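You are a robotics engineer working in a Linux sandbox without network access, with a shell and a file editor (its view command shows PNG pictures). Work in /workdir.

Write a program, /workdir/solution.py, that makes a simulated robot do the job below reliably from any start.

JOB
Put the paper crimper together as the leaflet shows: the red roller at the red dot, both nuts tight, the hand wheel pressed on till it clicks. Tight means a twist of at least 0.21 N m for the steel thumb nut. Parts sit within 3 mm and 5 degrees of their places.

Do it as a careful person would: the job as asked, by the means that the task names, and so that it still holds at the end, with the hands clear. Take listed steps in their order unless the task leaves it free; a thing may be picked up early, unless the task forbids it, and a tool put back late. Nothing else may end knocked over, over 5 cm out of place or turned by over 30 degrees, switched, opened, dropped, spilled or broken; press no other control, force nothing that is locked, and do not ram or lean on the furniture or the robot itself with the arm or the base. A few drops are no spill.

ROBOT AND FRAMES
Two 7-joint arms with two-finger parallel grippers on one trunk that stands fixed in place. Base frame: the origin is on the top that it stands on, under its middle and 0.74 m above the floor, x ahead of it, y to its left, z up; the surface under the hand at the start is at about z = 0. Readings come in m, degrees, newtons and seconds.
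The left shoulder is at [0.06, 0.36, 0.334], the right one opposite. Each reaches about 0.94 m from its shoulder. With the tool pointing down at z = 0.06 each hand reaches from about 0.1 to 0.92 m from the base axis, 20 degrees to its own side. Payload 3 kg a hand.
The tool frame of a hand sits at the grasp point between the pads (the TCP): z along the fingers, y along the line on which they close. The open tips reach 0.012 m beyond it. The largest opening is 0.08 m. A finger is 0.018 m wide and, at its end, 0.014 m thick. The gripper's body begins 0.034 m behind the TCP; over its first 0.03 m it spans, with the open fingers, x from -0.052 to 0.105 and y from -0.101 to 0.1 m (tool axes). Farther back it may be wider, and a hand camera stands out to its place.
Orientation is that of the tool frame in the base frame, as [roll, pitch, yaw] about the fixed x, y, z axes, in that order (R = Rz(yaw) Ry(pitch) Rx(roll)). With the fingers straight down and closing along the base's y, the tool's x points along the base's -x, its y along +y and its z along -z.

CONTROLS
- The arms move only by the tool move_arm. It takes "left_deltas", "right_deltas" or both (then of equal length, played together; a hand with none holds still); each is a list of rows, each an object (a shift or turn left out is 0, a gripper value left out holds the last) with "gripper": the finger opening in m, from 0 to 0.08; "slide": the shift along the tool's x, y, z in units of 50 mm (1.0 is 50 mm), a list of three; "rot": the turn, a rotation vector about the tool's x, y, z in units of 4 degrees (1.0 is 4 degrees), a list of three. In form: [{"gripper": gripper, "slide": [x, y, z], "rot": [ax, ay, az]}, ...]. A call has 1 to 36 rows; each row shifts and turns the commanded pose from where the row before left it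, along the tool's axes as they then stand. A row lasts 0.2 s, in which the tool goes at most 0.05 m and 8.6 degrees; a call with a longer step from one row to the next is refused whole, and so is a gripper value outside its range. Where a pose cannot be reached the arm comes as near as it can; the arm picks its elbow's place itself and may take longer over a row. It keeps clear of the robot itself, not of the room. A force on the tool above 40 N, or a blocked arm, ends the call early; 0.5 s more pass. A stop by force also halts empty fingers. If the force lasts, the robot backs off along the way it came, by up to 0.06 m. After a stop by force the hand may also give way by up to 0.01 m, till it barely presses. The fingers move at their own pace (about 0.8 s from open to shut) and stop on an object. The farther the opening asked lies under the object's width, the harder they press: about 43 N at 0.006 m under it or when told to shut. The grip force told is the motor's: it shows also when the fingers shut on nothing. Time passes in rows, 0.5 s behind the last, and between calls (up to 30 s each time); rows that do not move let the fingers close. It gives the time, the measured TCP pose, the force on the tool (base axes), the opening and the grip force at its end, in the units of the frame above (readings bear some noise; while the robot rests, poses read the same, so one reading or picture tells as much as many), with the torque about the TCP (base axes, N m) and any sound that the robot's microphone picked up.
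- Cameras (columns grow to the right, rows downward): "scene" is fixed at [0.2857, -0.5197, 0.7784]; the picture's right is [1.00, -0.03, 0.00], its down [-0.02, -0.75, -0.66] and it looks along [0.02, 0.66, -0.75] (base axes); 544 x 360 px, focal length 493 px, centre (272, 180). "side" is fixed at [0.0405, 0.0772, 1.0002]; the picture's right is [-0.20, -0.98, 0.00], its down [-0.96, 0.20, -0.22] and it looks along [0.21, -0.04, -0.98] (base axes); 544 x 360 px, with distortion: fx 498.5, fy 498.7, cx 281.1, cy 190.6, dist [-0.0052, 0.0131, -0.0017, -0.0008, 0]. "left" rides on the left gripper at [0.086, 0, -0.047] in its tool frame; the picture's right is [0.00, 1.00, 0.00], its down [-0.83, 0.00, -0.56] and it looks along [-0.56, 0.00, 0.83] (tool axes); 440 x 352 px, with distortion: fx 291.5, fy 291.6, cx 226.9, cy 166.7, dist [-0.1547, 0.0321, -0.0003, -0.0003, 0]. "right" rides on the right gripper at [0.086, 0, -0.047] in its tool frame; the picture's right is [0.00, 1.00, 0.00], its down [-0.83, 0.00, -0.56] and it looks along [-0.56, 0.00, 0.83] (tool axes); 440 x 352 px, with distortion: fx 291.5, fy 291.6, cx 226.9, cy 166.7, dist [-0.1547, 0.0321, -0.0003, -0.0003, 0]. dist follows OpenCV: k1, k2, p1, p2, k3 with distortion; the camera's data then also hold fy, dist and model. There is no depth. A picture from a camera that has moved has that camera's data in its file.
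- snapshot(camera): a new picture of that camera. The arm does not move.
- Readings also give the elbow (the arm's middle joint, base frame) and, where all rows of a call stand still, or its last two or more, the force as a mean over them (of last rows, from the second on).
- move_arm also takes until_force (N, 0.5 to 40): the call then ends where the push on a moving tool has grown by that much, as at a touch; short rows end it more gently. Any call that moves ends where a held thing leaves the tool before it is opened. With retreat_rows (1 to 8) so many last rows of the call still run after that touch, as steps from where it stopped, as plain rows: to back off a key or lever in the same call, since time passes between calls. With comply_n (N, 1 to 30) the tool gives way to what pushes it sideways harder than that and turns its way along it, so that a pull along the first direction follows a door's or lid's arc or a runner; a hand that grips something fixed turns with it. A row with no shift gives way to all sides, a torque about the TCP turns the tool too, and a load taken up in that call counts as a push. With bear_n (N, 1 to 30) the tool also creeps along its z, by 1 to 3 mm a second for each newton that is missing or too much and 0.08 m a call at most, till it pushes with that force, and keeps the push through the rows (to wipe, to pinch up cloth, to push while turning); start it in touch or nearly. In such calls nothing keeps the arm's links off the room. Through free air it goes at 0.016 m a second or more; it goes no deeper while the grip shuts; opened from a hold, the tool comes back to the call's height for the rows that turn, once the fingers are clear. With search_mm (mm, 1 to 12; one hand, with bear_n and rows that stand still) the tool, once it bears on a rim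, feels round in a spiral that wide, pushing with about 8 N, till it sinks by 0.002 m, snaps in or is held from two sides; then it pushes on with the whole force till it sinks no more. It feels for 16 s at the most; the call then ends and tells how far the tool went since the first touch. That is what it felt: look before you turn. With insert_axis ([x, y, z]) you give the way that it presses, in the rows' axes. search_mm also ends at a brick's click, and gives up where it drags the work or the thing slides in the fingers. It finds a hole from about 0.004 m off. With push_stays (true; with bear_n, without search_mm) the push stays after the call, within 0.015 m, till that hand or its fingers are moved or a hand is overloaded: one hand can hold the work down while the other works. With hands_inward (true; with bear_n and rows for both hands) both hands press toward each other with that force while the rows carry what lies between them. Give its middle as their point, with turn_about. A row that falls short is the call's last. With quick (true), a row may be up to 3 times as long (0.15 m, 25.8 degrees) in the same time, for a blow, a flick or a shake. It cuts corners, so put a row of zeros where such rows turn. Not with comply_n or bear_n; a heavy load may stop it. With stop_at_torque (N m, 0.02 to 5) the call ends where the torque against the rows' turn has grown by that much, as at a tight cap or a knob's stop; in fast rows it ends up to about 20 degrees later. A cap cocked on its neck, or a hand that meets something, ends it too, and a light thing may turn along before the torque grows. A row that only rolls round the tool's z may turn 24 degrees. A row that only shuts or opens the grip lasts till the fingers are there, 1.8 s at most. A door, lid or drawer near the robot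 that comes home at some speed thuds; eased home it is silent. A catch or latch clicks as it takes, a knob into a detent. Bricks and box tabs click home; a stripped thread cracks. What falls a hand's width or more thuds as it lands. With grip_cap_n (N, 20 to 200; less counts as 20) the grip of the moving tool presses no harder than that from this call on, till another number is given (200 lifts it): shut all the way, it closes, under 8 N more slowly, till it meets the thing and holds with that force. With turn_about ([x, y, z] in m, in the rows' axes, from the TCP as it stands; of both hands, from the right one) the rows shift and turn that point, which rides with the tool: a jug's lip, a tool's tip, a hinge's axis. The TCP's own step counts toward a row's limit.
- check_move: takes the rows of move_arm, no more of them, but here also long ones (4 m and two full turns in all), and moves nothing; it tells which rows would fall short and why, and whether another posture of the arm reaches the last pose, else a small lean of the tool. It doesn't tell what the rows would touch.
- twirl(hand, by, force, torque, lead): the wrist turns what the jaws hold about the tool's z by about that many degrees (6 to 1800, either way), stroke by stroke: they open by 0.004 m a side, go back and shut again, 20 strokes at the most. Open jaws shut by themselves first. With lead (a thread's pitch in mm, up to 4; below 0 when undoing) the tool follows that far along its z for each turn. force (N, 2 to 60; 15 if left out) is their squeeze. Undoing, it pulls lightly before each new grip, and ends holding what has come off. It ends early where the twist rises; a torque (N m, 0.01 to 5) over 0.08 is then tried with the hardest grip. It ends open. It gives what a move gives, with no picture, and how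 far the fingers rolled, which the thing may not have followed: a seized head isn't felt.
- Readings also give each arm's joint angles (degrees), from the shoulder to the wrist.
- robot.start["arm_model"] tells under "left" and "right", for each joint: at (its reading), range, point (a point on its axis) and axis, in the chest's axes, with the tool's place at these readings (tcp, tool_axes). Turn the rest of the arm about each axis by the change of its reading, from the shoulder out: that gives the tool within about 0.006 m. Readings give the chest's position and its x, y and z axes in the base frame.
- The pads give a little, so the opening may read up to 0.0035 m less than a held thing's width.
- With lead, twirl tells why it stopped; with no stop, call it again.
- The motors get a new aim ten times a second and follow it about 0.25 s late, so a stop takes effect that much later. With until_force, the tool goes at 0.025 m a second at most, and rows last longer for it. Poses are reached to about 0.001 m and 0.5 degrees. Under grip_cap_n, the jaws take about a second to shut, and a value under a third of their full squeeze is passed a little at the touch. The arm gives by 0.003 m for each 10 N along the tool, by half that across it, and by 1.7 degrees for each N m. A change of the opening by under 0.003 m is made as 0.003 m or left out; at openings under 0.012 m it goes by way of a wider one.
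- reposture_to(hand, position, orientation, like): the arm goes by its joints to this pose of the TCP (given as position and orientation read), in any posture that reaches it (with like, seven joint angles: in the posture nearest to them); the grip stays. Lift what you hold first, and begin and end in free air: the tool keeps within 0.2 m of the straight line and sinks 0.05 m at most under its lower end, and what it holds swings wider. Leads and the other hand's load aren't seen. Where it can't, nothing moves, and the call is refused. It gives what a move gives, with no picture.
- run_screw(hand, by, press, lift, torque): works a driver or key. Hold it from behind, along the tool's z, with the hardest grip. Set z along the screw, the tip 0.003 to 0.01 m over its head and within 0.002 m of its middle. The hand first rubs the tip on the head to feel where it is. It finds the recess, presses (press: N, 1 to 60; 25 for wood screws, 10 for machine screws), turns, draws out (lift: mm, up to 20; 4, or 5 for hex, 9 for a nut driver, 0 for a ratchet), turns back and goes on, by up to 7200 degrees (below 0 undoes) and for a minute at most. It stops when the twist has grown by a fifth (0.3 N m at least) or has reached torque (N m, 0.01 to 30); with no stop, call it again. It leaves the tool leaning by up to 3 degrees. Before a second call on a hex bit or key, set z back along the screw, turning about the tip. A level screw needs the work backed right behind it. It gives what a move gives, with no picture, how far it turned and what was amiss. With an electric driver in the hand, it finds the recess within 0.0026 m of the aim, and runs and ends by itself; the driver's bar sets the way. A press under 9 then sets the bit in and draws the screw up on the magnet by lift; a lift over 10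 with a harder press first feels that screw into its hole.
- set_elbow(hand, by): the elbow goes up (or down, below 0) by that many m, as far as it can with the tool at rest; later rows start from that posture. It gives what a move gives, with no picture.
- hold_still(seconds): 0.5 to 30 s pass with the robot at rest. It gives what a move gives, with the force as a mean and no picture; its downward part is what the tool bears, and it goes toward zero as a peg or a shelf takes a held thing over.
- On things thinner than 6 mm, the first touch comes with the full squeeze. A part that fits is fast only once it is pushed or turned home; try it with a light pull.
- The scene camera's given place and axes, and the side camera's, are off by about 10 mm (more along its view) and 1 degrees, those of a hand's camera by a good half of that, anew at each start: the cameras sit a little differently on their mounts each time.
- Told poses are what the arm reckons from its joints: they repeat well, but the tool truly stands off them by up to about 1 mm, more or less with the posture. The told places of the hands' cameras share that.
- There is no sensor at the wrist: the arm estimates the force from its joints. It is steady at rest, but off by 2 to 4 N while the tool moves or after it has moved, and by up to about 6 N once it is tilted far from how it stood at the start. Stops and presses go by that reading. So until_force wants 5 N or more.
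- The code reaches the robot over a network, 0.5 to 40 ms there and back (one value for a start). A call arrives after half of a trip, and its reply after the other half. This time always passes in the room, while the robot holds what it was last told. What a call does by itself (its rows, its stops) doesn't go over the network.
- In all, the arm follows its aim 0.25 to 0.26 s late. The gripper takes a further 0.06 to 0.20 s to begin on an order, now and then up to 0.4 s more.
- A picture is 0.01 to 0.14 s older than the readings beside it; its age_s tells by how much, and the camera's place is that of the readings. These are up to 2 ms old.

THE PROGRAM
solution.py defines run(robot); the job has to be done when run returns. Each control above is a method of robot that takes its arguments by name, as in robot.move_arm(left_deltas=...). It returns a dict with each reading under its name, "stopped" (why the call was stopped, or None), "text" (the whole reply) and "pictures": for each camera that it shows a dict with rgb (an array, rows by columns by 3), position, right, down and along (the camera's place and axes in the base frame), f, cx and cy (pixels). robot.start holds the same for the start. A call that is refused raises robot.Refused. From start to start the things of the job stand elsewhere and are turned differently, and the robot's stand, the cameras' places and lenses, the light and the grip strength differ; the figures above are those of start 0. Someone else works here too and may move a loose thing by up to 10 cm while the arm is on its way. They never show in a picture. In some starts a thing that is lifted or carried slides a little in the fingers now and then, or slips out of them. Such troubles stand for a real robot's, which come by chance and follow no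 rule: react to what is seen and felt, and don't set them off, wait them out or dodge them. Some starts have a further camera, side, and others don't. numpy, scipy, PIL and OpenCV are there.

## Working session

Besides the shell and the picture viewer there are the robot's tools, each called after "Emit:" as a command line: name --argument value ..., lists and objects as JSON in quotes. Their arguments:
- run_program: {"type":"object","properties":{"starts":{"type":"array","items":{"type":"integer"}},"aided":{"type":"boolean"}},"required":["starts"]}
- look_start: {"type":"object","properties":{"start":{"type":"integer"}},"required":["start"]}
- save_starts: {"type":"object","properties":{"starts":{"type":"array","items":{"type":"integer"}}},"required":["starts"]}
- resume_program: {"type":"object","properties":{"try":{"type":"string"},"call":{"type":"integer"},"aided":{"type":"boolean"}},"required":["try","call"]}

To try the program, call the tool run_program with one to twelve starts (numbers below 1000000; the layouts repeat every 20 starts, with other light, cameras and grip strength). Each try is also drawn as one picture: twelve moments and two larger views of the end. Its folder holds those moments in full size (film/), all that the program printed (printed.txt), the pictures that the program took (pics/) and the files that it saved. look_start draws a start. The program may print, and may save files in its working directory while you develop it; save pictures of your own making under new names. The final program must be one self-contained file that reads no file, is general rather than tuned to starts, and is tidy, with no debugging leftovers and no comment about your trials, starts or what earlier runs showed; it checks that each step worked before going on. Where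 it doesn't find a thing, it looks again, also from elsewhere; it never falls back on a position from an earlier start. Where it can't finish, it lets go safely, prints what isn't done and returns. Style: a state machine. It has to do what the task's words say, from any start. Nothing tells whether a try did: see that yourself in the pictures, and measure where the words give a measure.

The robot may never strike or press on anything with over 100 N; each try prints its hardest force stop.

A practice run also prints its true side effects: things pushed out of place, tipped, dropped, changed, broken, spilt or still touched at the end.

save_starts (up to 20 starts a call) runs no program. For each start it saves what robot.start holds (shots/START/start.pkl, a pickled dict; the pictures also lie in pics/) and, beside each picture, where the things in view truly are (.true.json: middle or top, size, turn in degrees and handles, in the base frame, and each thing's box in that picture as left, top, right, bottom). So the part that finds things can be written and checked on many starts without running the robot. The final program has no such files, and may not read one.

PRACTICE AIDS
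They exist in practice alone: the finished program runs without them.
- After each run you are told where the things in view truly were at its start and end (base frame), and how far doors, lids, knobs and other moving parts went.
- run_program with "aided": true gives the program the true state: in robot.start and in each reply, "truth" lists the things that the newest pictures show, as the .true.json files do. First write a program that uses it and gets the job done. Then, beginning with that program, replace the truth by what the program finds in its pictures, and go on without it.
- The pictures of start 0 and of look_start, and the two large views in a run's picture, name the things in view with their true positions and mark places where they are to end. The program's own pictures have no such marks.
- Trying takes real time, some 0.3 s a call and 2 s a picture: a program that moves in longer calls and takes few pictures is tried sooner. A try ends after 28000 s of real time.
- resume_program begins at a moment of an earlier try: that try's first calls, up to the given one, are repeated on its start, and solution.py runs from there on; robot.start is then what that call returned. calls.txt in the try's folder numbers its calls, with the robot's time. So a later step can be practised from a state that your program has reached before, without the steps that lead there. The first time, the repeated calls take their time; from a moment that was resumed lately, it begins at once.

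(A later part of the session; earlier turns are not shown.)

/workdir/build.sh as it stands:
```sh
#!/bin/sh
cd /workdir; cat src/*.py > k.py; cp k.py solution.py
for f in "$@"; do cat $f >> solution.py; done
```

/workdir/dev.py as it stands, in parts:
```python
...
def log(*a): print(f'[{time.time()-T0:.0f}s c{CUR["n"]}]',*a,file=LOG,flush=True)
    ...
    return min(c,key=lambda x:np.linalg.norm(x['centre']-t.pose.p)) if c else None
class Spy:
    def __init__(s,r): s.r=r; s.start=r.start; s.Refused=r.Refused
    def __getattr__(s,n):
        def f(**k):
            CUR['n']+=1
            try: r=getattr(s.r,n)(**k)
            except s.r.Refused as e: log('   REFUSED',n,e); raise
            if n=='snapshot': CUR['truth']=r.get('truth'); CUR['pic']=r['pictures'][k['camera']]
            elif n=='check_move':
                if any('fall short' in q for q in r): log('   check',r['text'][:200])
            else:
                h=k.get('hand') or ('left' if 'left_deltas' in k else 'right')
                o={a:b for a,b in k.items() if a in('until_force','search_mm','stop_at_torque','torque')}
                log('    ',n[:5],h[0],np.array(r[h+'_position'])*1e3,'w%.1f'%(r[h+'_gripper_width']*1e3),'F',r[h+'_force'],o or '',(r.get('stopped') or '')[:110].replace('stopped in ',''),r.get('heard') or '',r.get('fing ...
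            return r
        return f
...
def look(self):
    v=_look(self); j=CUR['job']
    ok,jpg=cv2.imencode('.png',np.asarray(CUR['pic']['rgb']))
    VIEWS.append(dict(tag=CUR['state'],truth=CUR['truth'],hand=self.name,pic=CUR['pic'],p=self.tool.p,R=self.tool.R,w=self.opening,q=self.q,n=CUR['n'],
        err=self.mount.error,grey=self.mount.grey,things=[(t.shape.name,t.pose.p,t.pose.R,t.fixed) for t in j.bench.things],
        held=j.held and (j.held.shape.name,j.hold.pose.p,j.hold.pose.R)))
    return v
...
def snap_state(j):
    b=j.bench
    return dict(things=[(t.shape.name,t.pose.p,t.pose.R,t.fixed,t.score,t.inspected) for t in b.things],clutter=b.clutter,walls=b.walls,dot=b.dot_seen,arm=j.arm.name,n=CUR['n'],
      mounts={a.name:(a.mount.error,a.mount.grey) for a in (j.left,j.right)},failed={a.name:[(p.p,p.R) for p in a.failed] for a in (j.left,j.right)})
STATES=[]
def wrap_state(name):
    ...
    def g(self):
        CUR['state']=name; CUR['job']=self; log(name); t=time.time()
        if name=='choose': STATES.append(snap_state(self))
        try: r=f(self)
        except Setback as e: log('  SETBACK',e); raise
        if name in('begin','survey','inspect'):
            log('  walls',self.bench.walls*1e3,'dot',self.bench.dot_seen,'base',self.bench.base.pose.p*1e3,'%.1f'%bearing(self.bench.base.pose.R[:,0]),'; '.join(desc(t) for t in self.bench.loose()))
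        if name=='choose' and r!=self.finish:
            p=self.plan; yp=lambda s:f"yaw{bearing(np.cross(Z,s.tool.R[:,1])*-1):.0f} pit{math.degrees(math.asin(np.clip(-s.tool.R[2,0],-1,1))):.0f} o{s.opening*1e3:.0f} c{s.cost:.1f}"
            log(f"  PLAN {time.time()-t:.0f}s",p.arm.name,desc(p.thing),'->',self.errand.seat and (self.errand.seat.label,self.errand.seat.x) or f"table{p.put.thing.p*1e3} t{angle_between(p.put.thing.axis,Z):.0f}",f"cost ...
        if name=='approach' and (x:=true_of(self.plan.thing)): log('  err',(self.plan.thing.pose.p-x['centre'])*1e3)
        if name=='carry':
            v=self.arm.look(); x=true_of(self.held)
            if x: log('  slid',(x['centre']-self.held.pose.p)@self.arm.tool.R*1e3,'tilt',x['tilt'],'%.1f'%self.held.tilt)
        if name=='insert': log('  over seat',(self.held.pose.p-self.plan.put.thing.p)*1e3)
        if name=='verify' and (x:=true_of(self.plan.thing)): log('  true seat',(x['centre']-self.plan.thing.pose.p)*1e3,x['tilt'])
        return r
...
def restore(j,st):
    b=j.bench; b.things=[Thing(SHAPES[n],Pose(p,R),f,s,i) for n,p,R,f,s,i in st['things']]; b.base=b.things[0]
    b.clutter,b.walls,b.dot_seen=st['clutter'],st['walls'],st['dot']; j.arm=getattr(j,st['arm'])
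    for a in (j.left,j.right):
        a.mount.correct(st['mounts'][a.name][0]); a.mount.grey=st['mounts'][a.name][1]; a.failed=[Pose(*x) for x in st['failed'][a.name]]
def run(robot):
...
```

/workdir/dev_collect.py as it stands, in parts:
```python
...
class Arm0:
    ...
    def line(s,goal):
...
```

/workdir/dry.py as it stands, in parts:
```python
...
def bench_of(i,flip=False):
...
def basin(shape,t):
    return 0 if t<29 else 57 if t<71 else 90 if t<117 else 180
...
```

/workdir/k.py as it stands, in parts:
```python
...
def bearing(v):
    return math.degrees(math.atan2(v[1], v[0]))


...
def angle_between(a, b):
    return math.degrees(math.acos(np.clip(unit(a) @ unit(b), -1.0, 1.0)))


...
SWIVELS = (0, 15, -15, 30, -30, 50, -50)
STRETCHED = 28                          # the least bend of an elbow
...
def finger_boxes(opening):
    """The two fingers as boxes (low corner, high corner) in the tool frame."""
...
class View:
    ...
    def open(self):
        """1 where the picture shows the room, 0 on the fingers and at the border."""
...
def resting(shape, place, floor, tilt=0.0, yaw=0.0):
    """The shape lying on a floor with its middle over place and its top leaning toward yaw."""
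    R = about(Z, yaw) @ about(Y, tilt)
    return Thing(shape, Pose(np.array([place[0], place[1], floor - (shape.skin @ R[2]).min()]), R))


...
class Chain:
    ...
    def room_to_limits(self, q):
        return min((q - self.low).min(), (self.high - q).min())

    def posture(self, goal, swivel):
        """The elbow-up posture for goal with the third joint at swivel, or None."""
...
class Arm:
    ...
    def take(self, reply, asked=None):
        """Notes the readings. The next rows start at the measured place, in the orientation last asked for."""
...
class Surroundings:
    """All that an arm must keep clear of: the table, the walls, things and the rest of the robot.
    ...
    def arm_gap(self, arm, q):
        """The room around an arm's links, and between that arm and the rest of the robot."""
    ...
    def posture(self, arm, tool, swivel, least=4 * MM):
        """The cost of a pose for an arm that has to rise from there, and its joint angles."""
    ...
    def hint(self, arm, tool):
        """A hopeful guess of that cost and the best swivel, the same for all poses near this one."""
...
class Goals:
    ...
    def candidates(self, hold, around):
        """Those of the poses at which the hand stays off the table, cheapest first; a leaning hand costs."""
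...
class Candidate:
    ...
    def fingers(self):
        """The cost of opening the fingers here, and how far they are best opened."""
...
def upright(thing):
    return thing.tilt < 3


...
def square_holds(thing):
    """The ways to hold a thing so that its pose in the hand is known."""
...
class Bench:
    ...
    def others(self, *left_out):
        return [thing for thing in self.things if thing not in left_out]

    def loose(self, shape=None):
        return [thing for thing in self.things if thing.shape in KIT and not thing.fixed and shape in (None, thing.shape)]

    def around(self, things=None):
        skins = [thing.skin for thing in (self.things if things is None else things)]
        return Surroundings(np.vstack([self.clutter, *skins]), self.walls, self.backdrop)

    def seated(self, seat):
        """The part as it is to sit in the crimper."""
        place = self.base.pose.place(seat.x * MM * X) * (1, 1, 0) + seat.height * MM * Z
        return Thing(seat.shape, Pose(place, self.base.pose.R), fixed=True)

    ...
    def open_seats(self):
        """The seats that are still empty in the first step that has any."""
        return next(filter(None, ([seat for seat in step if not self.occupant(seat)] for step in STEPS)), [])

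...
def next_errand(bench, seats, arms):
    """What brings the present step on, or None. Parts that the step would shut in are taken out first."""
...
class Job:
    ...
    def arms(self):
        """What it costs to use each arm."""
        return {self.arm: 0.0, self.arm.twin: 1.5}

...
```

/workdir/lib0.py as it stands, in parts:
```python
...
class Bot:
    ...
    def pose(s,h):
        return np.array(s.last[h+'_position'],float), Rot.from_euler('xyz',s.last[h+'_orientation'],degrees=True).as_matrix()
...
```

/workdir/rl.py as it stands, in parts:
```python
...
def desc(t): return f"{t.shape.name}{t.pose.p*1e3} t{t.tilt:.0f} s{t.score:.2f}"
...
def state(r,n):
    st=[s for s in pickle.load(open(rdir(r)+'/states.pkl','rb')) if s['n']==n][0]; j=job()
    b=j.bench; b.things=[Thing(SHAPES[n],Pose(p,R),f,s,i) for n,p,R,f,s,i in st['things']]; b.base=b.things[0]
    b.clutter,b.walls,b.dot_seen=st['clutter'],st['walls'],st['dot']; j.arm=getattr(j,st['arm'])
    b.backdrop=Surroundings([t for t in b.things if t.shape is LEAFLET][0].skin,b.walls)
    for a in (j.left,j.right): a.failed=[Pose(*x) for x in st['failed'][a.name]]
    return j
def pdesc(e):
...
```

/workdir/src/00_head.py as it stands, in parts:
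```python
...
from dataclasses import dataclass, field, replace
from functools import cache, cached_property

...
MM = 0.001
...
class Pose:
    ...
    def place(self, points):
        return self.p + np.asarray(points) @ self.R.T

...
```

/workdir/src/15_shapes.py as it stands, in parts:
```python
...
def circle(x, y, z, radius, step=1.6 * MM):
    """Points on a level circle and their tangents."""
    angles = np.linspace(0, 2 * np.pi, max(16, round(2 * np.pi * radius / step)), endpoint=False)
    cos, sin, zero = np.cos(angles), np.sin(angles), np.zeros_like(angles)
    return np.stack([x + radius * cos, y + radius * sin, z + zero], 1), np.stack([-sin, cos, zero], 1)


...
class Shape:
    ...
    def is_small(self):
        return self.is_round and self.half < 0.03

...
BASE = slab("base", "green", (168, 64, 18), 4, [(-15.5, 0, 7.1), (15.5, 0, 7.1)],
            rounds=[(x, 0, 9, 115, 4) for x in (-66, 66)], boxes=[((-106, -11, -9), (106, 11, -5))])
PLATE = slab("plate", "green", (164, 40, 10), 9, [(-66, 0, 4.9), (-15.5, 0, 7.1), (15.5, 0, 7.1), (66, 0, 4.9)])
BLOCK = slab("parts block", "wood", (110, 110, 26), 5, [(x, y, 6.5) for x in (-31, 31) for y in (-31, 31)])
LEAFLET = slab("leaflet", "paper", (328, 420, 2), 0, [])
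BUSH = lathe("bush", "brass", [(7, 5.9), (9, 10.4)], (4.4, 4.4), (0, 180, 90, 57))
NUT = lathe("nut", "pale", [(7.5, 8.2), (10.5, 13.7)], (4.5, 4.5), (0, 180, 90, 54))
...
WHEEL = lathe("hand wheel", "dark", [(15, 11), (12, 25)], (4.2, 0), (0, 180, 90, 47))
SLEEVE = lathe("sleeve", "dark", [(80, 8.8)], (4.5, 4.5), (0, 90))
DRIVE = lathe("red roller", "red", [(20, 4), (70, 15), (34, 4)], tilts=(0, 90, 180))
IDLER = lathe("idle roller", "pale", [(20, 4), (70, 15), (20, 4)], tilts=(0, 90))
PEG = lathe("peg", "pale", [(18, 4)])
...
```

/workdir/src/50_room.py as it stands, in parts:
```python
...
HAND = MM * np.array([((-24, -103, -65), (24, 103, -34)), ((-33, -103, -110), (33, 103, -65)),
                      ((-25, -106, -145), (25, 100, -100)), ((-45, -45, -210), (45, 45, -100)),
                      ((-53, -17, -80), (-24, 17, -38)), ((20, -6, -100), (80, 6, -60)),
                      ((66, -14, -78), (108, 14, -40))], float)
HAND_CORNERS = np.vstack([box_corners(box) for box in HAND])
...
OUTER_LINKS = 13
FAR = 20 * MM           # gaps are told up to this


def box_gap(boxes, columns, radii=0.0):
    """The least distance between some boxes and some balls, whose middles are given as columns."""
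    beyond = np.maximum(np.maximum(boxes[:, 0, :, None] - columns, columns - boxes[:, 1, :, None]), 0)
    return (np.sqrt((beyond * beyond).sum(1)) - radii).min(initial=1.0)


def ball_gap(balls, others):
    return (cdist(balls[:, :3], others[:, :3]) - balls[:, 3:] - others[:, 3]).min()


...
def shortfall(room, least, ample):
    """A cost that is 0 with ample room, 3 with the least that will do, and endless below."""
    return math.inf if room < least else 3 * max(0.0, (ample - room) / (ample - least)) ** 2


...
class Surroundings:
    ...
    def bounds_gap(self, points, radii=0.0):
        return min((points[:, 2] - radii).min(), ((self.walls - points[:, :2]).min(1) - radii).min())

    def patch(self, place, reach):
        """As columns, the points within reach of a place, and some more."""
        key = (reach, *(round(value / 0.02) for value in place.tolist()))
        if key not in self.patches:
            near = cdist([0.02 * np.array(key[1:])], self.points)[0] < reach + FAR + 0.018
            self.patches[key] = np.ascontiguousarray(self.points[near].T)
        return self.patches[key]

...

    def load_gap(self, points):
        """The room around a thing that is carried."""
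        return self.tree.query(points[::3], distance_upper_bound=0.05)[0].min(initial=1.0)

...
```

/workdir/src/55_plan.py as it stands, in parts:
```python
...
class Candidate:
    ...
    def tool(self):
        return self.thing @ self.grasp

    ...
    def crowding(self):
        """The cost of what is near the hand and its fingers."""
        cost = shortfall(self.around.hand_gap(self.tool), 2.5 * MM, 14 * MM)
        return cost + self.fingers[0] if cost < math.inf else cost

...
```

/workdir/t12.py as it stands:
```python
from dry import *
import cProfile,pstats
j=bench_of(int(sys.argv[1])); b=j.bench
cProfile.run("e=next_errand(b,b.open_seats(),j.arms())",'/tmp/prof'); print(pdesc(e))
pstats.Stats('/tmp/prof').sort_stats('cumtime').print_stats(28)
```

```bash
cd /workdir; python - <<'E'
p='src/50_room.py'; s=open(p).read()
s=s.replace('''def ball_gap''','''@cache
def hand_field():
    """The distances to the hand on a grid around it, with the grid's first corner."""
    low, high = HAND_CORNERS.min(0) - FAR - VOXEL, HAND_CORNERS.max(0) + FAR + 2 * VOXEL
    ticks = np.ix_(*(np.arange(a, b, VOXEL, np.float32) for a, b in zip(low, high)))
    squares = (sum(np.float32(tick - tick.clip(a, b)) ** 2 for tick, a, b in zip(ticks, *box)) for box in HAND)
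    return np.sqrt(reduce(np.minimum, squares)), low


def ball_gap''')
s=s.replace("FAR = 20 * MM           # gaps are told up to this\n","FAR = 20 * MM           # gaps are told up to this\nVOXEL = 1.25 * MM\n")
a=s.index("    def patch("); b=s.index("    def load_gap")
s=s[:a]+'''    def patch(self, place, reach, thinning=1):
        """As columns, the points within reach of a place, and some more."""
        key = (reach, thinning, *(round(value / 0.02) for value in place.tolist()))
        if key not in self.patches:
            points = self.points[::thinning]
            near = cdist([0.02 * np.array(key[2:])], points)[0] < reach + FAR + 0.018
            self.patches[key] = np.ascontiguousarray(points[near].T)
        return self.patches[key]

    def finger_gap(self, tool, opening):
        columns = self.patch(tool.p - 0.02 * tool.axis, round(opening / 2 + 0.04, 2))
        columns = tool.R.T @ columns - (tool.p @ tool.R)[:, None]
        return min(FAR, box_gap(finger_boxes(round(opening, 4)), columns.compress(abs(columns[0]) < 0.011 + FAR, 1)))

    def hand_gap(self, tool, thinning=1):
        distances, corner = hand_field()
        cells = tool.R.T / VOXEL @ self.patch(tool.p - 0.1 * tool.axis, 0.13, thinning)
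        cells -= ((tool.p @ tool.R + corner) / VOXEL - 0.5)[:, None]
        gap = distances.take(np.ravel_multi_index(cells.astype(int), distances.shape, "clip")).min(initial=FAR)
        return gap if thinning > 1 else min(gap, self.bounds_gap(tool.place(HAND_CORNERS)))

'''+s[b:]
open(p,'w').write(s)
p='src/55_plan.py'; s=open(p).read()
s=s.replace('''        cost = shortfall(self.around.hand_gap(self.tool), 2.5 * MM, 14 * MM)
''','''        if self.around.hand_gap(self.tool, thinning=13) < 2.5 * MM:
            return math.inf
        cost = shortfall(self.around.hand_gap(self.tool), 2.5 * MM, 14 * MM)
''')
open(p,'w').write(s)
p='src/00_head.py'; s=open(p).read()
s=s.replace("import cache, cached_property","import cache, cached_property, reduce")
open(p,'w').write(s)
E
./build.sh; export OMP_NUM_THREADS=1 OPENBLAS_NUM_THREADS=1; timeout 200 python t12.py 0 | cut -c1-130 | grep -v "^$" | head -26
```

```text
r bush[312.1 104.5  26. ] t0 -> ('lower bush', -15.5) cost 6.0 | y-120 p-8 c2.4 | y60 p-8 c2.4
Fri Dec 25 18:56:42 2026    /tmp/prof
         1978326 function calls (1932111 primitive calls) in 8.114 seconds
   Ordered by: cumulative time
   List reduced from 261 to 28 due to restriction <28>
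   ncalls  tottime  percall  cumtime  percall filename:lineno(function)
        1    0.000    0.000    8.159    8.159 {built-in method builtins.exec}
        1    0.000    0.000    8.159    8.159 <string>:1(<module>)
        1    0.001    0.001    8.159    8.159 /workdir/k.py:1628(next_errand)
       16    0.034    0.002    7.878    0.492 /workdir/k.py:1294(plan_move)
     2423    0.077    0.000    7.013    0.003 /workdir/k.py:1276(best_stance)
    45373    0.081    0.000    4.910    0.000 /workdir/k.py:1186(crowding)
       12    0.000    0.000    4.859    0.405 /workdir/k.py:1597(later_trouble)
       12    0.027    0.002    4.830    0.402 /workdir/k.py:1591(grasp_cost)
    47389    1.588    0.000    3.927    0.000 /workdir/k.py:1074(hand_gap)
        4    0.018    0.005    3.298    0.824 /workdir/k.py:1563(plan_seating)
      4/2    0.000    0.000    1.905    0.953 {built-in method builtins.next}
        1    0.000    0.000    1.905    1.905 /workdir/k.py:1624(first)
        1    0.000    0.000    1.905    1.905 /workdir/k.py:1631(<genexpr>)
      583    0.011    0.000    1.633    0.003 /workdir/k.py:1095(posture)
      450    0.011    0.000    1.033    0.002 /workdir/k.py:1106(hint)
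        1    0.011    0.011    0.896    0.896 /workdir/k.py:1014(hand_field)
        1    0.227    0.227    0.885    0.885 {built-in method _functools.reduce}
      583    0.024    0.000    0.850    0.001 /workdir/k.py:887(posture)
     1040    0.239    0.000    0.845    0.001 /workdir/k.py:870(reach)
```

```bash
cd /workdir; export OMP_NUM_THREADS=1 OPENBLAS_NUM_THREADS=1; timeout 560 python dry.py q 8 0 1 2 4 6 7 > o2 & timeout 560 python dry.py q 9 11 12 13 15 16 17 > o1; wait; cat o2 o1
```

```text
== 8
  7.3s  r bush[327.   -9.3   8. ] t0 -> ('lower bush', -15.5) cost 2.6 | y-0 p-0 c0.0 | y70 p-0 c1.4
  0.9s  l bush[463.9 101.7   8. ] t0 -> table[285.  10.   8.] t0 cost 3.9 | y140 p8 c3.2 | y-0 p8 c0.3
  11.7s  r bush[243.7 314.7   8. ] t0 -> ('upper bush', 15.5) cost 5.7 | y-50 p-24 c2.0 | y90 p-24 c1.6
  0.6s thumb nut NONE
total 30s 12 errands r3 r3 r0 r0 r2 l3 l4 r2 r2 r6 r0 FAILED
== 0
  5.1s  r bush[312.1 104.5  26. ] t0 -> ('lower bush', -15.5) cost 6.0 | y-120 p-8 c2.4 | y60 p-8 c2.4
  2.7s  r bush[299.2  37.2  26. ] t0 -> ('lower bush', 15.5) cost 9.4 | y80 p-8 c3.0 | y-120 p-8 c4.2
  1.4s plate NONE
total 13s 7 errands r6 r9 r1 r0 r1 r2 FAILED
== 1
total 14s 12 errands r7 r4 r0 r0 r1 r2 r1 r2 r3 r0 r1 r1 DONE
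== 2
  0.3s  r nut[472.6 154.4   9. ] t0 -> table[300. 265.   9.] t0 cost 2.6 | y-130 p8 c2.2 | y135 p8 c0.3
total 14s 13 errands r7 r3 r0 r0 r2 r2 r1 r2 r2 r0 r3 r0 r2 DONE
== 4
  5.2s  r bush[252.9  43.8   8. ] t0 -> ('lower bush', -15.5) cost 2.8 | y-0 p-0 c0.0 | y110 p-0 c1.6
  1.6s  r bush[389.9 139.6  26. ] t0 -> table[225.  85.   8.] t0 cost 5.4 | y140 p-24 c4.3 | y-0 p-24 c0.5
total 21s 13 errands r3 r3 r0 r0 r2 r5 r2 r1 r2 r2 r0 r1 r2 DONE
== 6
  13.1s  r bush[201.9 -97.3   8. ] t0 -> ('lower bush', -15.5) cost 6.3 | y-50 p-8 c0.9 | y70 p-8 c4.2
  5.1s  r bush[327.6  12.5  26. ] t0 -> table[ 450. -215.    8.] t0 cost 8.0 | y-170 p-48 c3.6 | y-45 p-48 c2.3
  0.6s  r bush[325.  215.4   8. ] t180 -> table[270. 250.   8.] t180 cost 2.3 | y80 p-0 c0.5 | y180 p-0 c0.6
  2.1s  l bush[270. 250.   8.] t180 -> table[210.   55.   12.5] t110 cost 12.0 | y90 p24 c2.8 | y90 p-46 c5.5
== 9Traceback (most recent call last):
  File "/workdir/dry.py", line 30, in <module>
    print('==',a); dry(bench_of(int(a.rstrip('f')),a.endswith('f')),sys.argv[1]=='v')
                   ~~~^^^^^^^^^^^^^^^^^^^^^^^^^^^^^^^^^^^^^^^^^^^^^^^^^^^^^^^^^^^^^^^
  File "/workdir/dry.py", line 19, in dry
    t=time.time(); e=next_errand(b,seats,j.arms()); dt=time.time()-t; T+=dt; n+=1
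                     ~~~~~~~~~~~^^^^^^^^^^^^^^^^^^
  File "/workdir/k.py", line 1646, in next_errand
    or first(plan_rescue(bench, thing, arms) for thing in sorted(parts, key=lambda part: part.tilt)))
       ~~~~~^^^^^^^^^^^^^^^^^^^^^^^^^^^^^^^^^^^^^^^^^^^^^^^^^^^^^^^^^^^^^^^^^^^^^^^^^^^^^^^^^^^^^^^^
  File "/workdir/k.py", line 1625, in first
    return next(filter(None, results), None)
  File "/workdir/k.py", line 1646, in <genexpr>
    or first(plan_rescue(bench, thing, arms) for thing in sorted(parts, key=lambda part: part.tilt)))
             ~~~~~~~~~~~^^^^^^^^^^^^^^^^^^^^
  File "/workdir/k.py", line 1620, in plan_rescue
    return (plan_laying(bench, thing, arms, bench.others(thing))
            ~~~~~~~~~~~^^^^^^^^^^^^^^^^^^^^^^^^^^^^^^^^^^^^^^^^^
  File "/workdir/k.py", line 1583, in plan_laying
    ways = [(square_holds, [(0, 0.0), (7, 0.3), (14, 0.8), (21, 2.5)])] * thing.shape.is_small
           ~~~~~~~~~~~~~~~~~~~~~~~~~~~~~~~~~~~~~~~~~~~~~~~~~~~~~~~~~~~~~^~~~~~~~~~~~~~~~~~~~~~
TypeError: can't multiply sequence by non-int of type 'numpy.bool'
Traceback (most recent call last):
  File "/workdir/dry.py", line 30, in <module>
    print('==',a); dry(bench_of(int(a.rstrip('f')),a.endswith('f')),sys.argv[1]=='v')
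                   ~~~^^^^^^^^^^^^^^^^^^^^^^^^^^^^^^^^^^^^^^^^^^^^^^^^^^^^^^^^^^^^^^^
  File "/workdir/dry.py", line 19, in dry
    t=time.time(); e=next_errand(b,seats,j.arms()); dt=time.time()-t; T+=dt; n+=1
                     ~~~~~~~~~~~^^^^^^^^^^^^^^^^^^
  File "/workdir/k.py", line 1646, in next_errand
    or first(plan_rescue(bench, thing, arms) for thing in sorted(parts, key=lambda part: part.tilt)))
       ~~~~~^^^^^^^^^^^^^^^^^^^^^^^^^^^^^^^^^^^^^^^^^^^^^^^^^^^^^^^^^^^^^^^^^^^^^^^^^^^^^^^^^^^^^^^^
  File "/workdir/k.py", line 1625, in first
    return next(filter(None, results), None)
  File "/workdir/k.py", line 1646, in <genexpr>
    or first(plan_rescue(bench, thing, arms) for thing in sorted(parts, key=lambda part: part.tilt)))
             ~~~~~~~~~~~^^^^^^^^^^^^^^^^^^^^
  File "/workdir/k.py", line 1620, in plan_rescue
    return (plan_laying(bench, thing, arms, bench.others(thing))
            ~~~~~~~~~~~^^^^^^^^^^^^^^^^^^^^^^^^^^^^^^^^^^^^^^^^^
  File "/workdir/k.py", line 1583, in plan_laying
    ways = [(square_holds, [(0, 0.0), (7, 0.3), (14, 0.8), (21, 2.5)])] * thing.shape.is_small
           ~~~~~~~~~~~~~~~~~~~~~~~~~~~~~~~~~~~~~~~~~~~~~~~~~~~~~~~~~~~~~^~~~~~~~~~~~~~~~~~~~~~
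TypeError: can't multiply sequence by non-int of type 'numpy.bool'
```

```bash
cd /workdir; sed -i 's/return self.is_round and self.half < 0.03/return self.is_round and bool(self.half < 0.03)/' src/15_shapes.py; ./build.sh
cat >> rl.py <<'E'
def topview(b,label=''):
    S=700; im=np.full((int(.78*S),int(1.0*S),3),235,np.uint8); px=lambda p:np.c_[(0.64-p[:,1])*S,(0.73-p[:,0])*S].astype(int)
    C={BUSH:(0,170,220),NUT:(130,130,130),WHEEL:(0,0,0),SLEEVE:(60,60,60),DRIVE:(0,0,220),IDLER:(200,150,100),PLATE:(0,200,0),BASE:(0,110,0),BLOCK:(110,160,200),LEAFLET:(220,200,200),PEG:(0,0,0)}
    for t in sorted(b.things,key=lambda t:t.top if t.shape is not BASE else .018):
        for part in t.shape.body: cv2.fillConvexPoly(im,cv2.convexHull(px(t.pose.place(part))),C[t.shape])
        if t.shape.is_round and not upright(t): cv2.putText(im,'%.0f'%t.tilt,tuple(px(t.pose.p[None])[0]+[8,0]),0,.4,(255,0,0))
    for u in px(b.clutter): cv2.circle(im,tuple(u),2,(255,0,255),-1)
    cv2.circle(im,tuple(px(np.zeros((1,3)))[0]),int(.085*S),(0,0,0),1); x=int((.64-b.walls[1])*S); cv2.line(im,(x,0),(x,999),(0,0,0))
    cv2.putText(im,label,(10,20),0,.6,(0,0,0)); return im
E
cat > t13.py <<'E'
from dry import *
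ims=[topview(bench_of(i).bench,str(i)) for i in (0,8,6,9)]
cv2.imwrite('v/m.png',np.vstack([np.hstack(ims[:2]),np.hstack(ims[2:])]))
E
export OMP_NUM_THREADS=1 OPENBLAS_NUM_THREADS=1; python t13.py; timeout 560 python dry.py q 6 7 9 11 > o2 & timeout 560 python dry.py q 12 13 15 16 17 > o1; wait; cat o2 o1
```

```text
== 6
  6.3s  r bush[338.9  72.9  26. ] t0 -> ('lower bush', 15.5) cost 2.9 | y80 p-0 c0.0 | y-120 p-0 c1.7
  17.8s  r bush[201.9 -97.3   8. ] t0 -> ('lower bush', -15.5) cost 6.3 | y-50 p-8 c0.9 | y70 p-8 c4.2
  5.6s  r bush[327.6  12.5  26. ] t0 -> table[ 450. -215.    8.] t0 cost 8.0 | y-170 p-48 c3.6 | y-45 p-48 c2.3
  0.6s  r bush[325.  215.4   8. ] t180 -> table[270. 250.   8.] t180 cost 2.3 | y80 p-0 c0.5 | y180 p-0 c0.6
  2.3s  l bush[270. 250.   8.] t180 -> table[210.   55.   12.5] t110 cost 12.0 | y90 p24 c2.8 | y90 p-46 c5.5
  0.9s  l bush[210.   55.   10.4] t90 -> table[210.  -35.    9.6] t21 cost 9.1 | y90 p24 c3.7 | y-45 p-45 c4.8
  9.1s  l bush[210. -35.   8.] t0 -> ('upper bush', 15.5) cost 4.2 | y-0 p-8 c1.7 | y-50 p-8 c1.2
  3.8s  r nut[196.9 240.2   9. ] t0 -> table[210. 145.   9.] t0 cost 4.9 | y120 p24 c1.6 | y90 p24 c1.2
total 55s 17 errands r3 r6 r0 l2 l2 l2 r3 r8 r2 r2 l12 l9 l4 l0 r5 r1 r2 DONE
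== 7
  5.4s  r bush[287.8 177.2   8. ] t0 -> ('lower bush', -15.5) cost 2.7 | y-0 p-0 c0.1 | y70 p-0 c1.4
  1.5s  l red roller[487.4 -28.   15. ] t90 -> ('red roller', -15.5) cost 10.1 | y-0 p-28 c2.6 | y-10 p62 c4.1
  1.0s plate NONE
total 14s 7 errands r3 r3 l10 l0 l2 l2 FAILED
== 9
  3.5s red roller NONE
total 10s 3 errands r3 r4 FAILED
== 11
  5.3s  r bush[ 261.3 -101.2    8. ] t0 -> ('lower bush', 15.5) cost 3.9 | y-100 p-8 c0.3 | y-60 p-8 c1.5
  0.2s plate NONE
total 10s 7 errands r3 r4 r0 r0 r2 r2 FAILED
== 12
  11.8s  r bush[ 309.9 -109.1    8. ] t0 -> ('lower bush', -15.5) cost 3.5 | y-0 p-0 c0.4 | y120 p-0 c1.0
  7.3s  r bush[283.4 294.    8. ] t0 -> ('lower bush', 15.5) cost 4.1 | y30 p-8 c0.8 | y-60 p-8 c1.2
  4.6s upper bush NONE
total 28s 9 errands r3 r4 r0 r0 r2 r2 r2 r2 FAILED
== 13
  11.0s  r bush[261.7 244.8  26. ] t0 -> ('lower bush', -15.5) cost 3.9 | y20 p-0 c0.8 | y60 p-0 c1.0
total 22s 12 errands r4 r3 r0 r0 r2 r2 r0 r2 r3 l2 r2 r2 DONE
== 15
  1.6s  r red roller[568.6 -35.   15. ] t90 -> table[570. -50.  15.] t90 cost 6.2 | y-177 p-24 c2.9 | y-45 p-24 c0.5
  1.2s  r red roller[570. -50.  15.] t90 -> table[570. -50.  15.] t90 cost 2.3 | y-45 p-16 c0.4 | y45 p-16 c0.4
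  0.9s  r hand wheel[477.9 157.1  13.5] t0 -> table[255.  145.   13.5] t0 cost 3.0 | y-160 p-0 c2.4 | y-0 p-0 c0.1
  1.8s  r bush[183.2  79.    8. ] t180 -> table[225.   40.   12.5] t110 cost 7.4 | y160 p24 c1.3 | y-45 p-46 c3.9
  0.7s  r bush[225.   40.   10.4] t90 -> table[225.   40.    9.6] t21 cost 12.7 | y-45 p28 c7.2 | y-45 p-41 c3.5
  1.9s  r nut[479.9  62.5   9. ] t0 -> table[570. -50.   9.] t0 cost 1.5 | y150 p8 c1.1 | y45 p8 c0.2
  4.2s  r nut[204.4 223.8   9. ] t0 -> table[225.  40.   9.] t0 cost 4.1 | y170 p16 c3.3 | y135 p16 c0.6
total 22s 19 errands r3 r3 r6 r2 r5 r0 r2 r2 r3 r0 r2 r7 r13 r2 r2 r0 r4 r0 r0 DONE
== 16
  5.9s  r bush[235.1 -77.4  26. ] t0 -> ('lower bush', -15.5) cost 3.5 | y10 p-0 c0.9 | y70 p-0 c1.4
  6.3s  r bush[321.2 415.2   8. ] t0 -> ('upper bush', 15.5) cost 4.0 | y-90 p-16 c0.8 | y90 p-16 c1.1
total 20s 12 errands r3 r3 r0 r1 r2 r2 r2 r2 r4 r3 r2 r3 DONE
== 17
  3.9s  r idle roller[461.4 121.2  55. ] t0 -> table[315. 325.  55.] t0 cost 0.6 | y-0 p-0 c0.0 | y-0 p-0 c0.4
  1.0s  l bush[334.5  92.9  10.4] t90 -> table[255.  100.    9.6] t21 cost 7.9 | y-175 p-44 c2.3 | y90 p25 c3.5
  1.0s  r bush[412.2 -70.8   8. ] t180 -> table[255.  -5.   8.] t180 cost 5.6 | y100 p-0 c1.8 | y-0 p-0 c0.2
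  0.7s  r bush[255.  -5.   8.] t180 -> table[255.   -5.   12.5] t110 cost 7.3 | y100 p24 c1.1 | y90 p-46 c4.0
  0.6s  r bush[255.   -5.   10.4] t90 -> table[255.   -5.    9.6] t21 cost 6.8 | y90 p24 c1.5 | y90 p-45 c4.9
total 21s 17 errands r3 r1 r4 r1 r0 r2 r2 r1 l8 l3 r6 r7 r7 r2 r0 r0 r3 DONE
```

View /workdir/v/m.png

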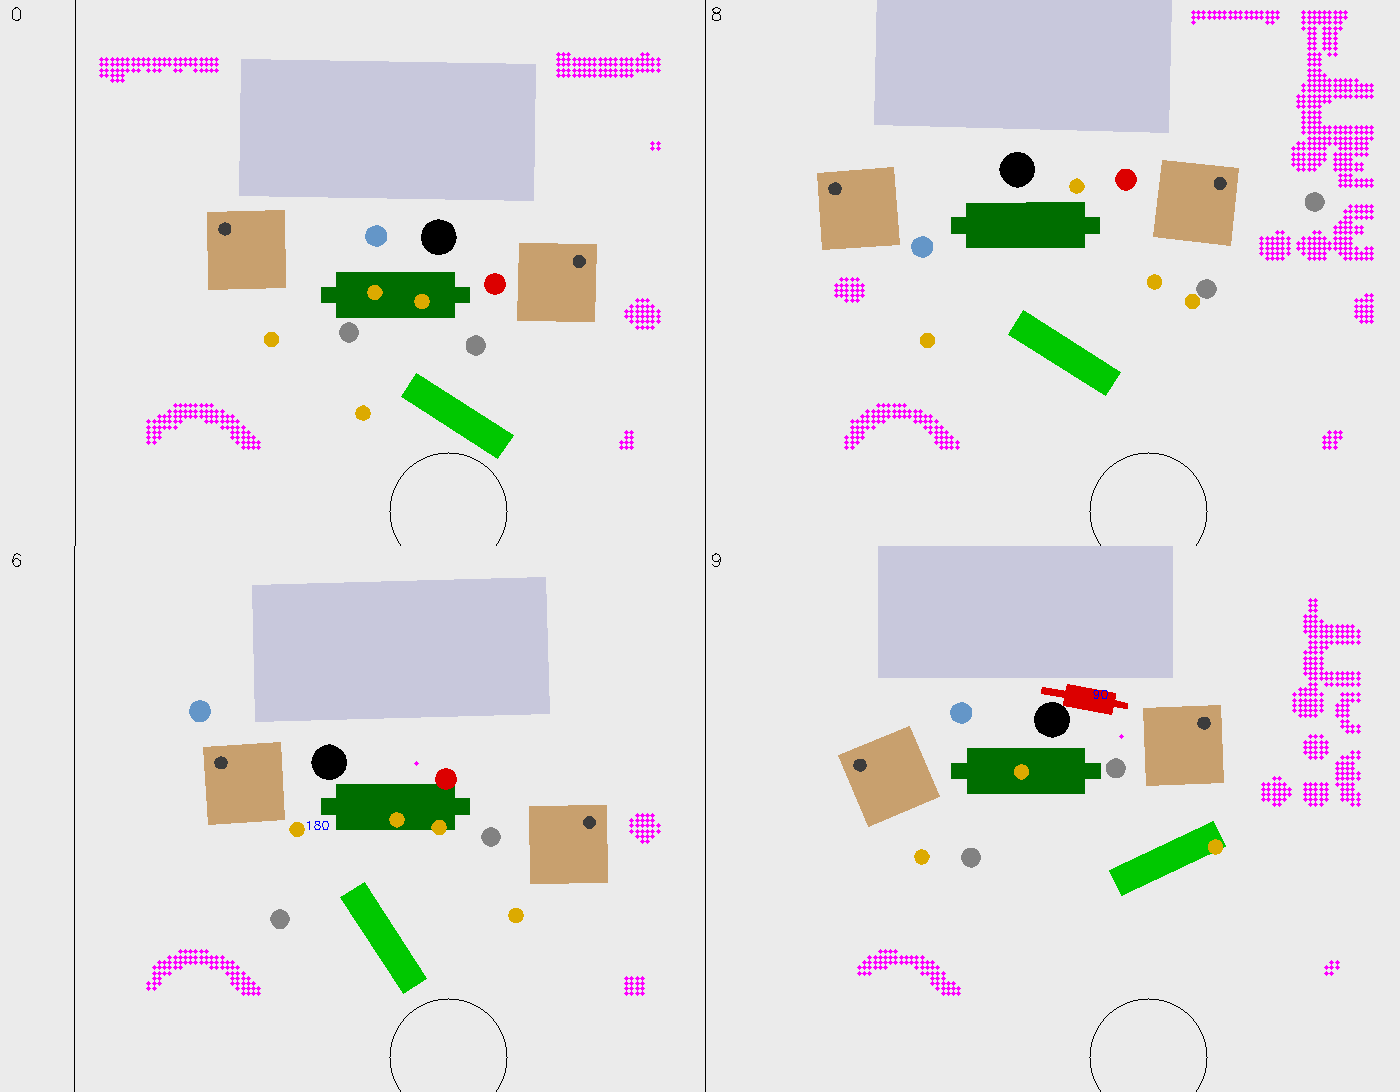

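```bash
cd /workdir; cat > why.py <<'E'
from dry import *
from collections import Counter
def reason(arm,o):
    ar=o.around
    if ar.hand_gap(o.tool)<.0025: return 'hand'
    if o.fingers[0]==math.inf: return 'fingers'
    if not o.open_above: return 'above'
    g,sw=ar.hint(arm,o.tool)
    ex=min(ar.posture(arm,o.tool,s)[0] for s in SWIVELS)
    if ex<math.inf: return 'OK' if g<math.inf and ar.posture(arm,o.tool,sw)[0]<math.inf else 'hint-missed'
    qs=[q for s in SWIVELS if (q:=arm.chain.posture(o.tool,s)) is not None]
    if not qs: return 'noik'
    qs=[q for q in qs if q[3]>STRETCHED]
    if not qs: return 'stretched'
    q2=[q for q in qs if arm.chain.room_to_limits(q)>3]
    if not q2: return 'limit'
    return 'armgap' if max(ar.arm_gap(arm,q) for q in q2)<.004 else 'rise'
def why(j,thing,holds=None,goals=None,every=1):
    ar=j.bench.around(j.bench.others(thing))
    for arm in (j.left,j.right):
        c=Counter(); ok=[]
        for h in (holds or square_holds(thing))[::every]:
            for o in (goals or h.starts).candidates(h,ar):
                r=reason(arm,o); c[r]+=1
                if r in('OK','hint-missed'): ok.append(round(math.degrees(math.asin(np.clip(-o.tool.R[2,0],-1,1)))))
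        print('  ',arm.name,desc(thing),dict(c),sorted(set(ok)))
def until(i,label):
    j=bench_of(i); b=j.bench
    while (seats:=b.open_seats()):
        e=next_errand(b,seats,j.arms())
        if e is None: return j,seats
        p=e.plan; j.arm=p.arm
        if e.seat: p.thing.pose=b.seated(e.seat).pose; p.thing.fixed=True
        else:
            a=p.put.thing.axis; t=angle_between(a,Z)
            p.thing.pose=resting(p.thing.shape,p.put.thing.p,0,basin(p.thing.shape,t),bearing(a)).pose if p.thing.shape.is_small else p.put.thing
if __name__=='__main__':
    ims=[]
    for i in map(int,sys.argv[1:]):
        j,seats=until(i,''); print(i,seats[0].label); ims.append(topview(j.bench,str(i)))
        for t in j.bench.loose(seats[0].shape): why(j,t)
    ims+=[ims[0]*0]*(len(ims)%2)
    cv2.imwrite('v/m.png',np.vstack([np.hstack(ims[k:k+2]) for k in range(0,len(ims),2)]))
E
export OMP_NUM_THREADS=1 OPENBLAS_NUM_THREADS=1; timeout 500 python why.py 0 7 11 12 9
```

```text
0 plate
   left plate[135.9 -13.2   5. ] t0 s0.70 {'armgap': 20, 'hint-missed': 1, 'rise': 1} [0]
   right plate[135.9 -13.2   5. ] t0 s0.70 {'armgap': 20, 'hint-missed': 2} [0]
7 plate
   left plate[255.6 305.5   5. ] t0 s0.70 {'limit': 22} []
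   right plate[255.6 305.5   5. ] t0 s0.70 {'rise': 2, 'armgap': 20} []
11 plate
   left plate[351.7 440.1   5. ] t0 s0.70 {'hand': 22} []
   right plate[351.7 440.1   5. ] t0 s0.70 {'hand': 22} []
12 upper bush
   left bush[ 386.6 -203.6    9.3] t57 s0.70 {'hand': 185, 'fingers': 443} []
   right bush[ 386.6 -203.6    9.3] t57 s0.70 {'hand': 185, 'fingers': 443} []
9 red roller
   left red roller[512.4  90.3  15. ] t90 s0.70 {'hand': 940} []
   right red roller[512.4  90.3  15. ] t90 s0.70 {'hand': 940} []
```

View /workdir/v/m.png

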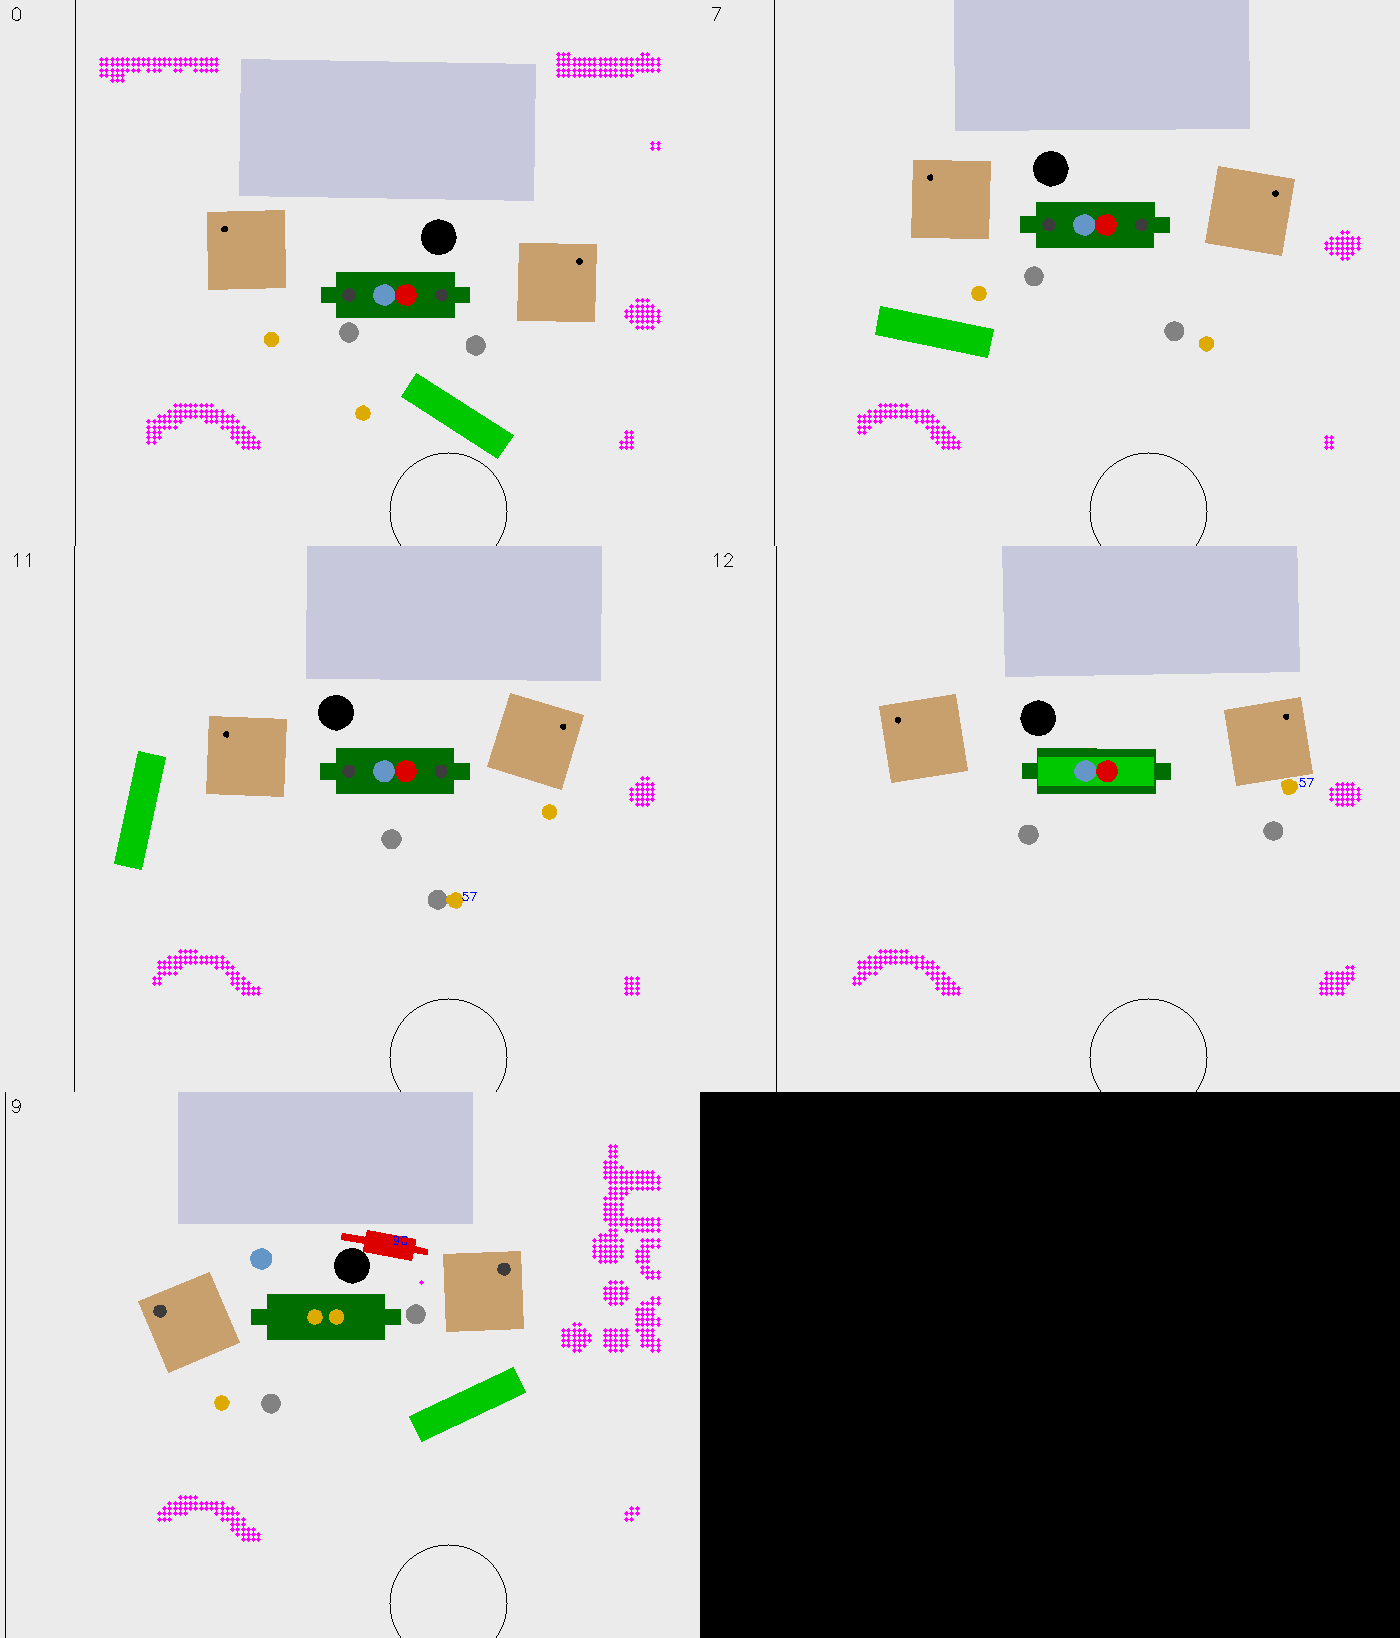

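```bash
cd /workdir; python - <<'E'
s=open('dev.py').read()
s=s.replace("        CUR['state']=name; CUR['job']=self; log(name); t=time.time()\n        if name=='choose': STATES.append(snap_state(self))\n",
"        CUR['state']=name; CUR['job']=self; log(name); t=time.time()\n        if name=='choose': STATES.append(snap_state(self))\n        if name==globals().get('STOP_AT'): return None\n")
s=s.replace("class Spy:","""LIMIT=1500
def watch():
    if time.time()-T0>LIMIT: log('WATCHDOG'); raise RuntimeError('watchdog')
_plan_move=plan_move
def plan_move(*a,**k):
    watch(); return _plan_move(*a,**k)
class Spy:""").replace("            CUR['n']+=1\n","            CUR['n']+=1; watch()\n")
s=s.replace("""        VIEWS.append""","""        VIEWS.append""")
s=s.replace("    for a in (j.left,j.right):\n        a.mount.correct","    b.backdrop=Surroundings([t for t in b.things if t.shape is LEAFLET][0].skin,b.walls)\n    for a in (j.left,j.right):\n        a.mount.correct")
s=s.replace("    ok,jpg=cv2.imencode('.png',np.asarray(CUR['pic']['rgb']))\n","")
open('dev.py','w').write(s)
E
echo "STOP_AT='choose'" > /tmp/opt.py; ./build.sh dev.py /tmp/opt.py; df -h /workdir | tail -1; du -sh runs
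```

```text
/dev/vda        252G  2.1G   80G   3% /
606M	runs
```

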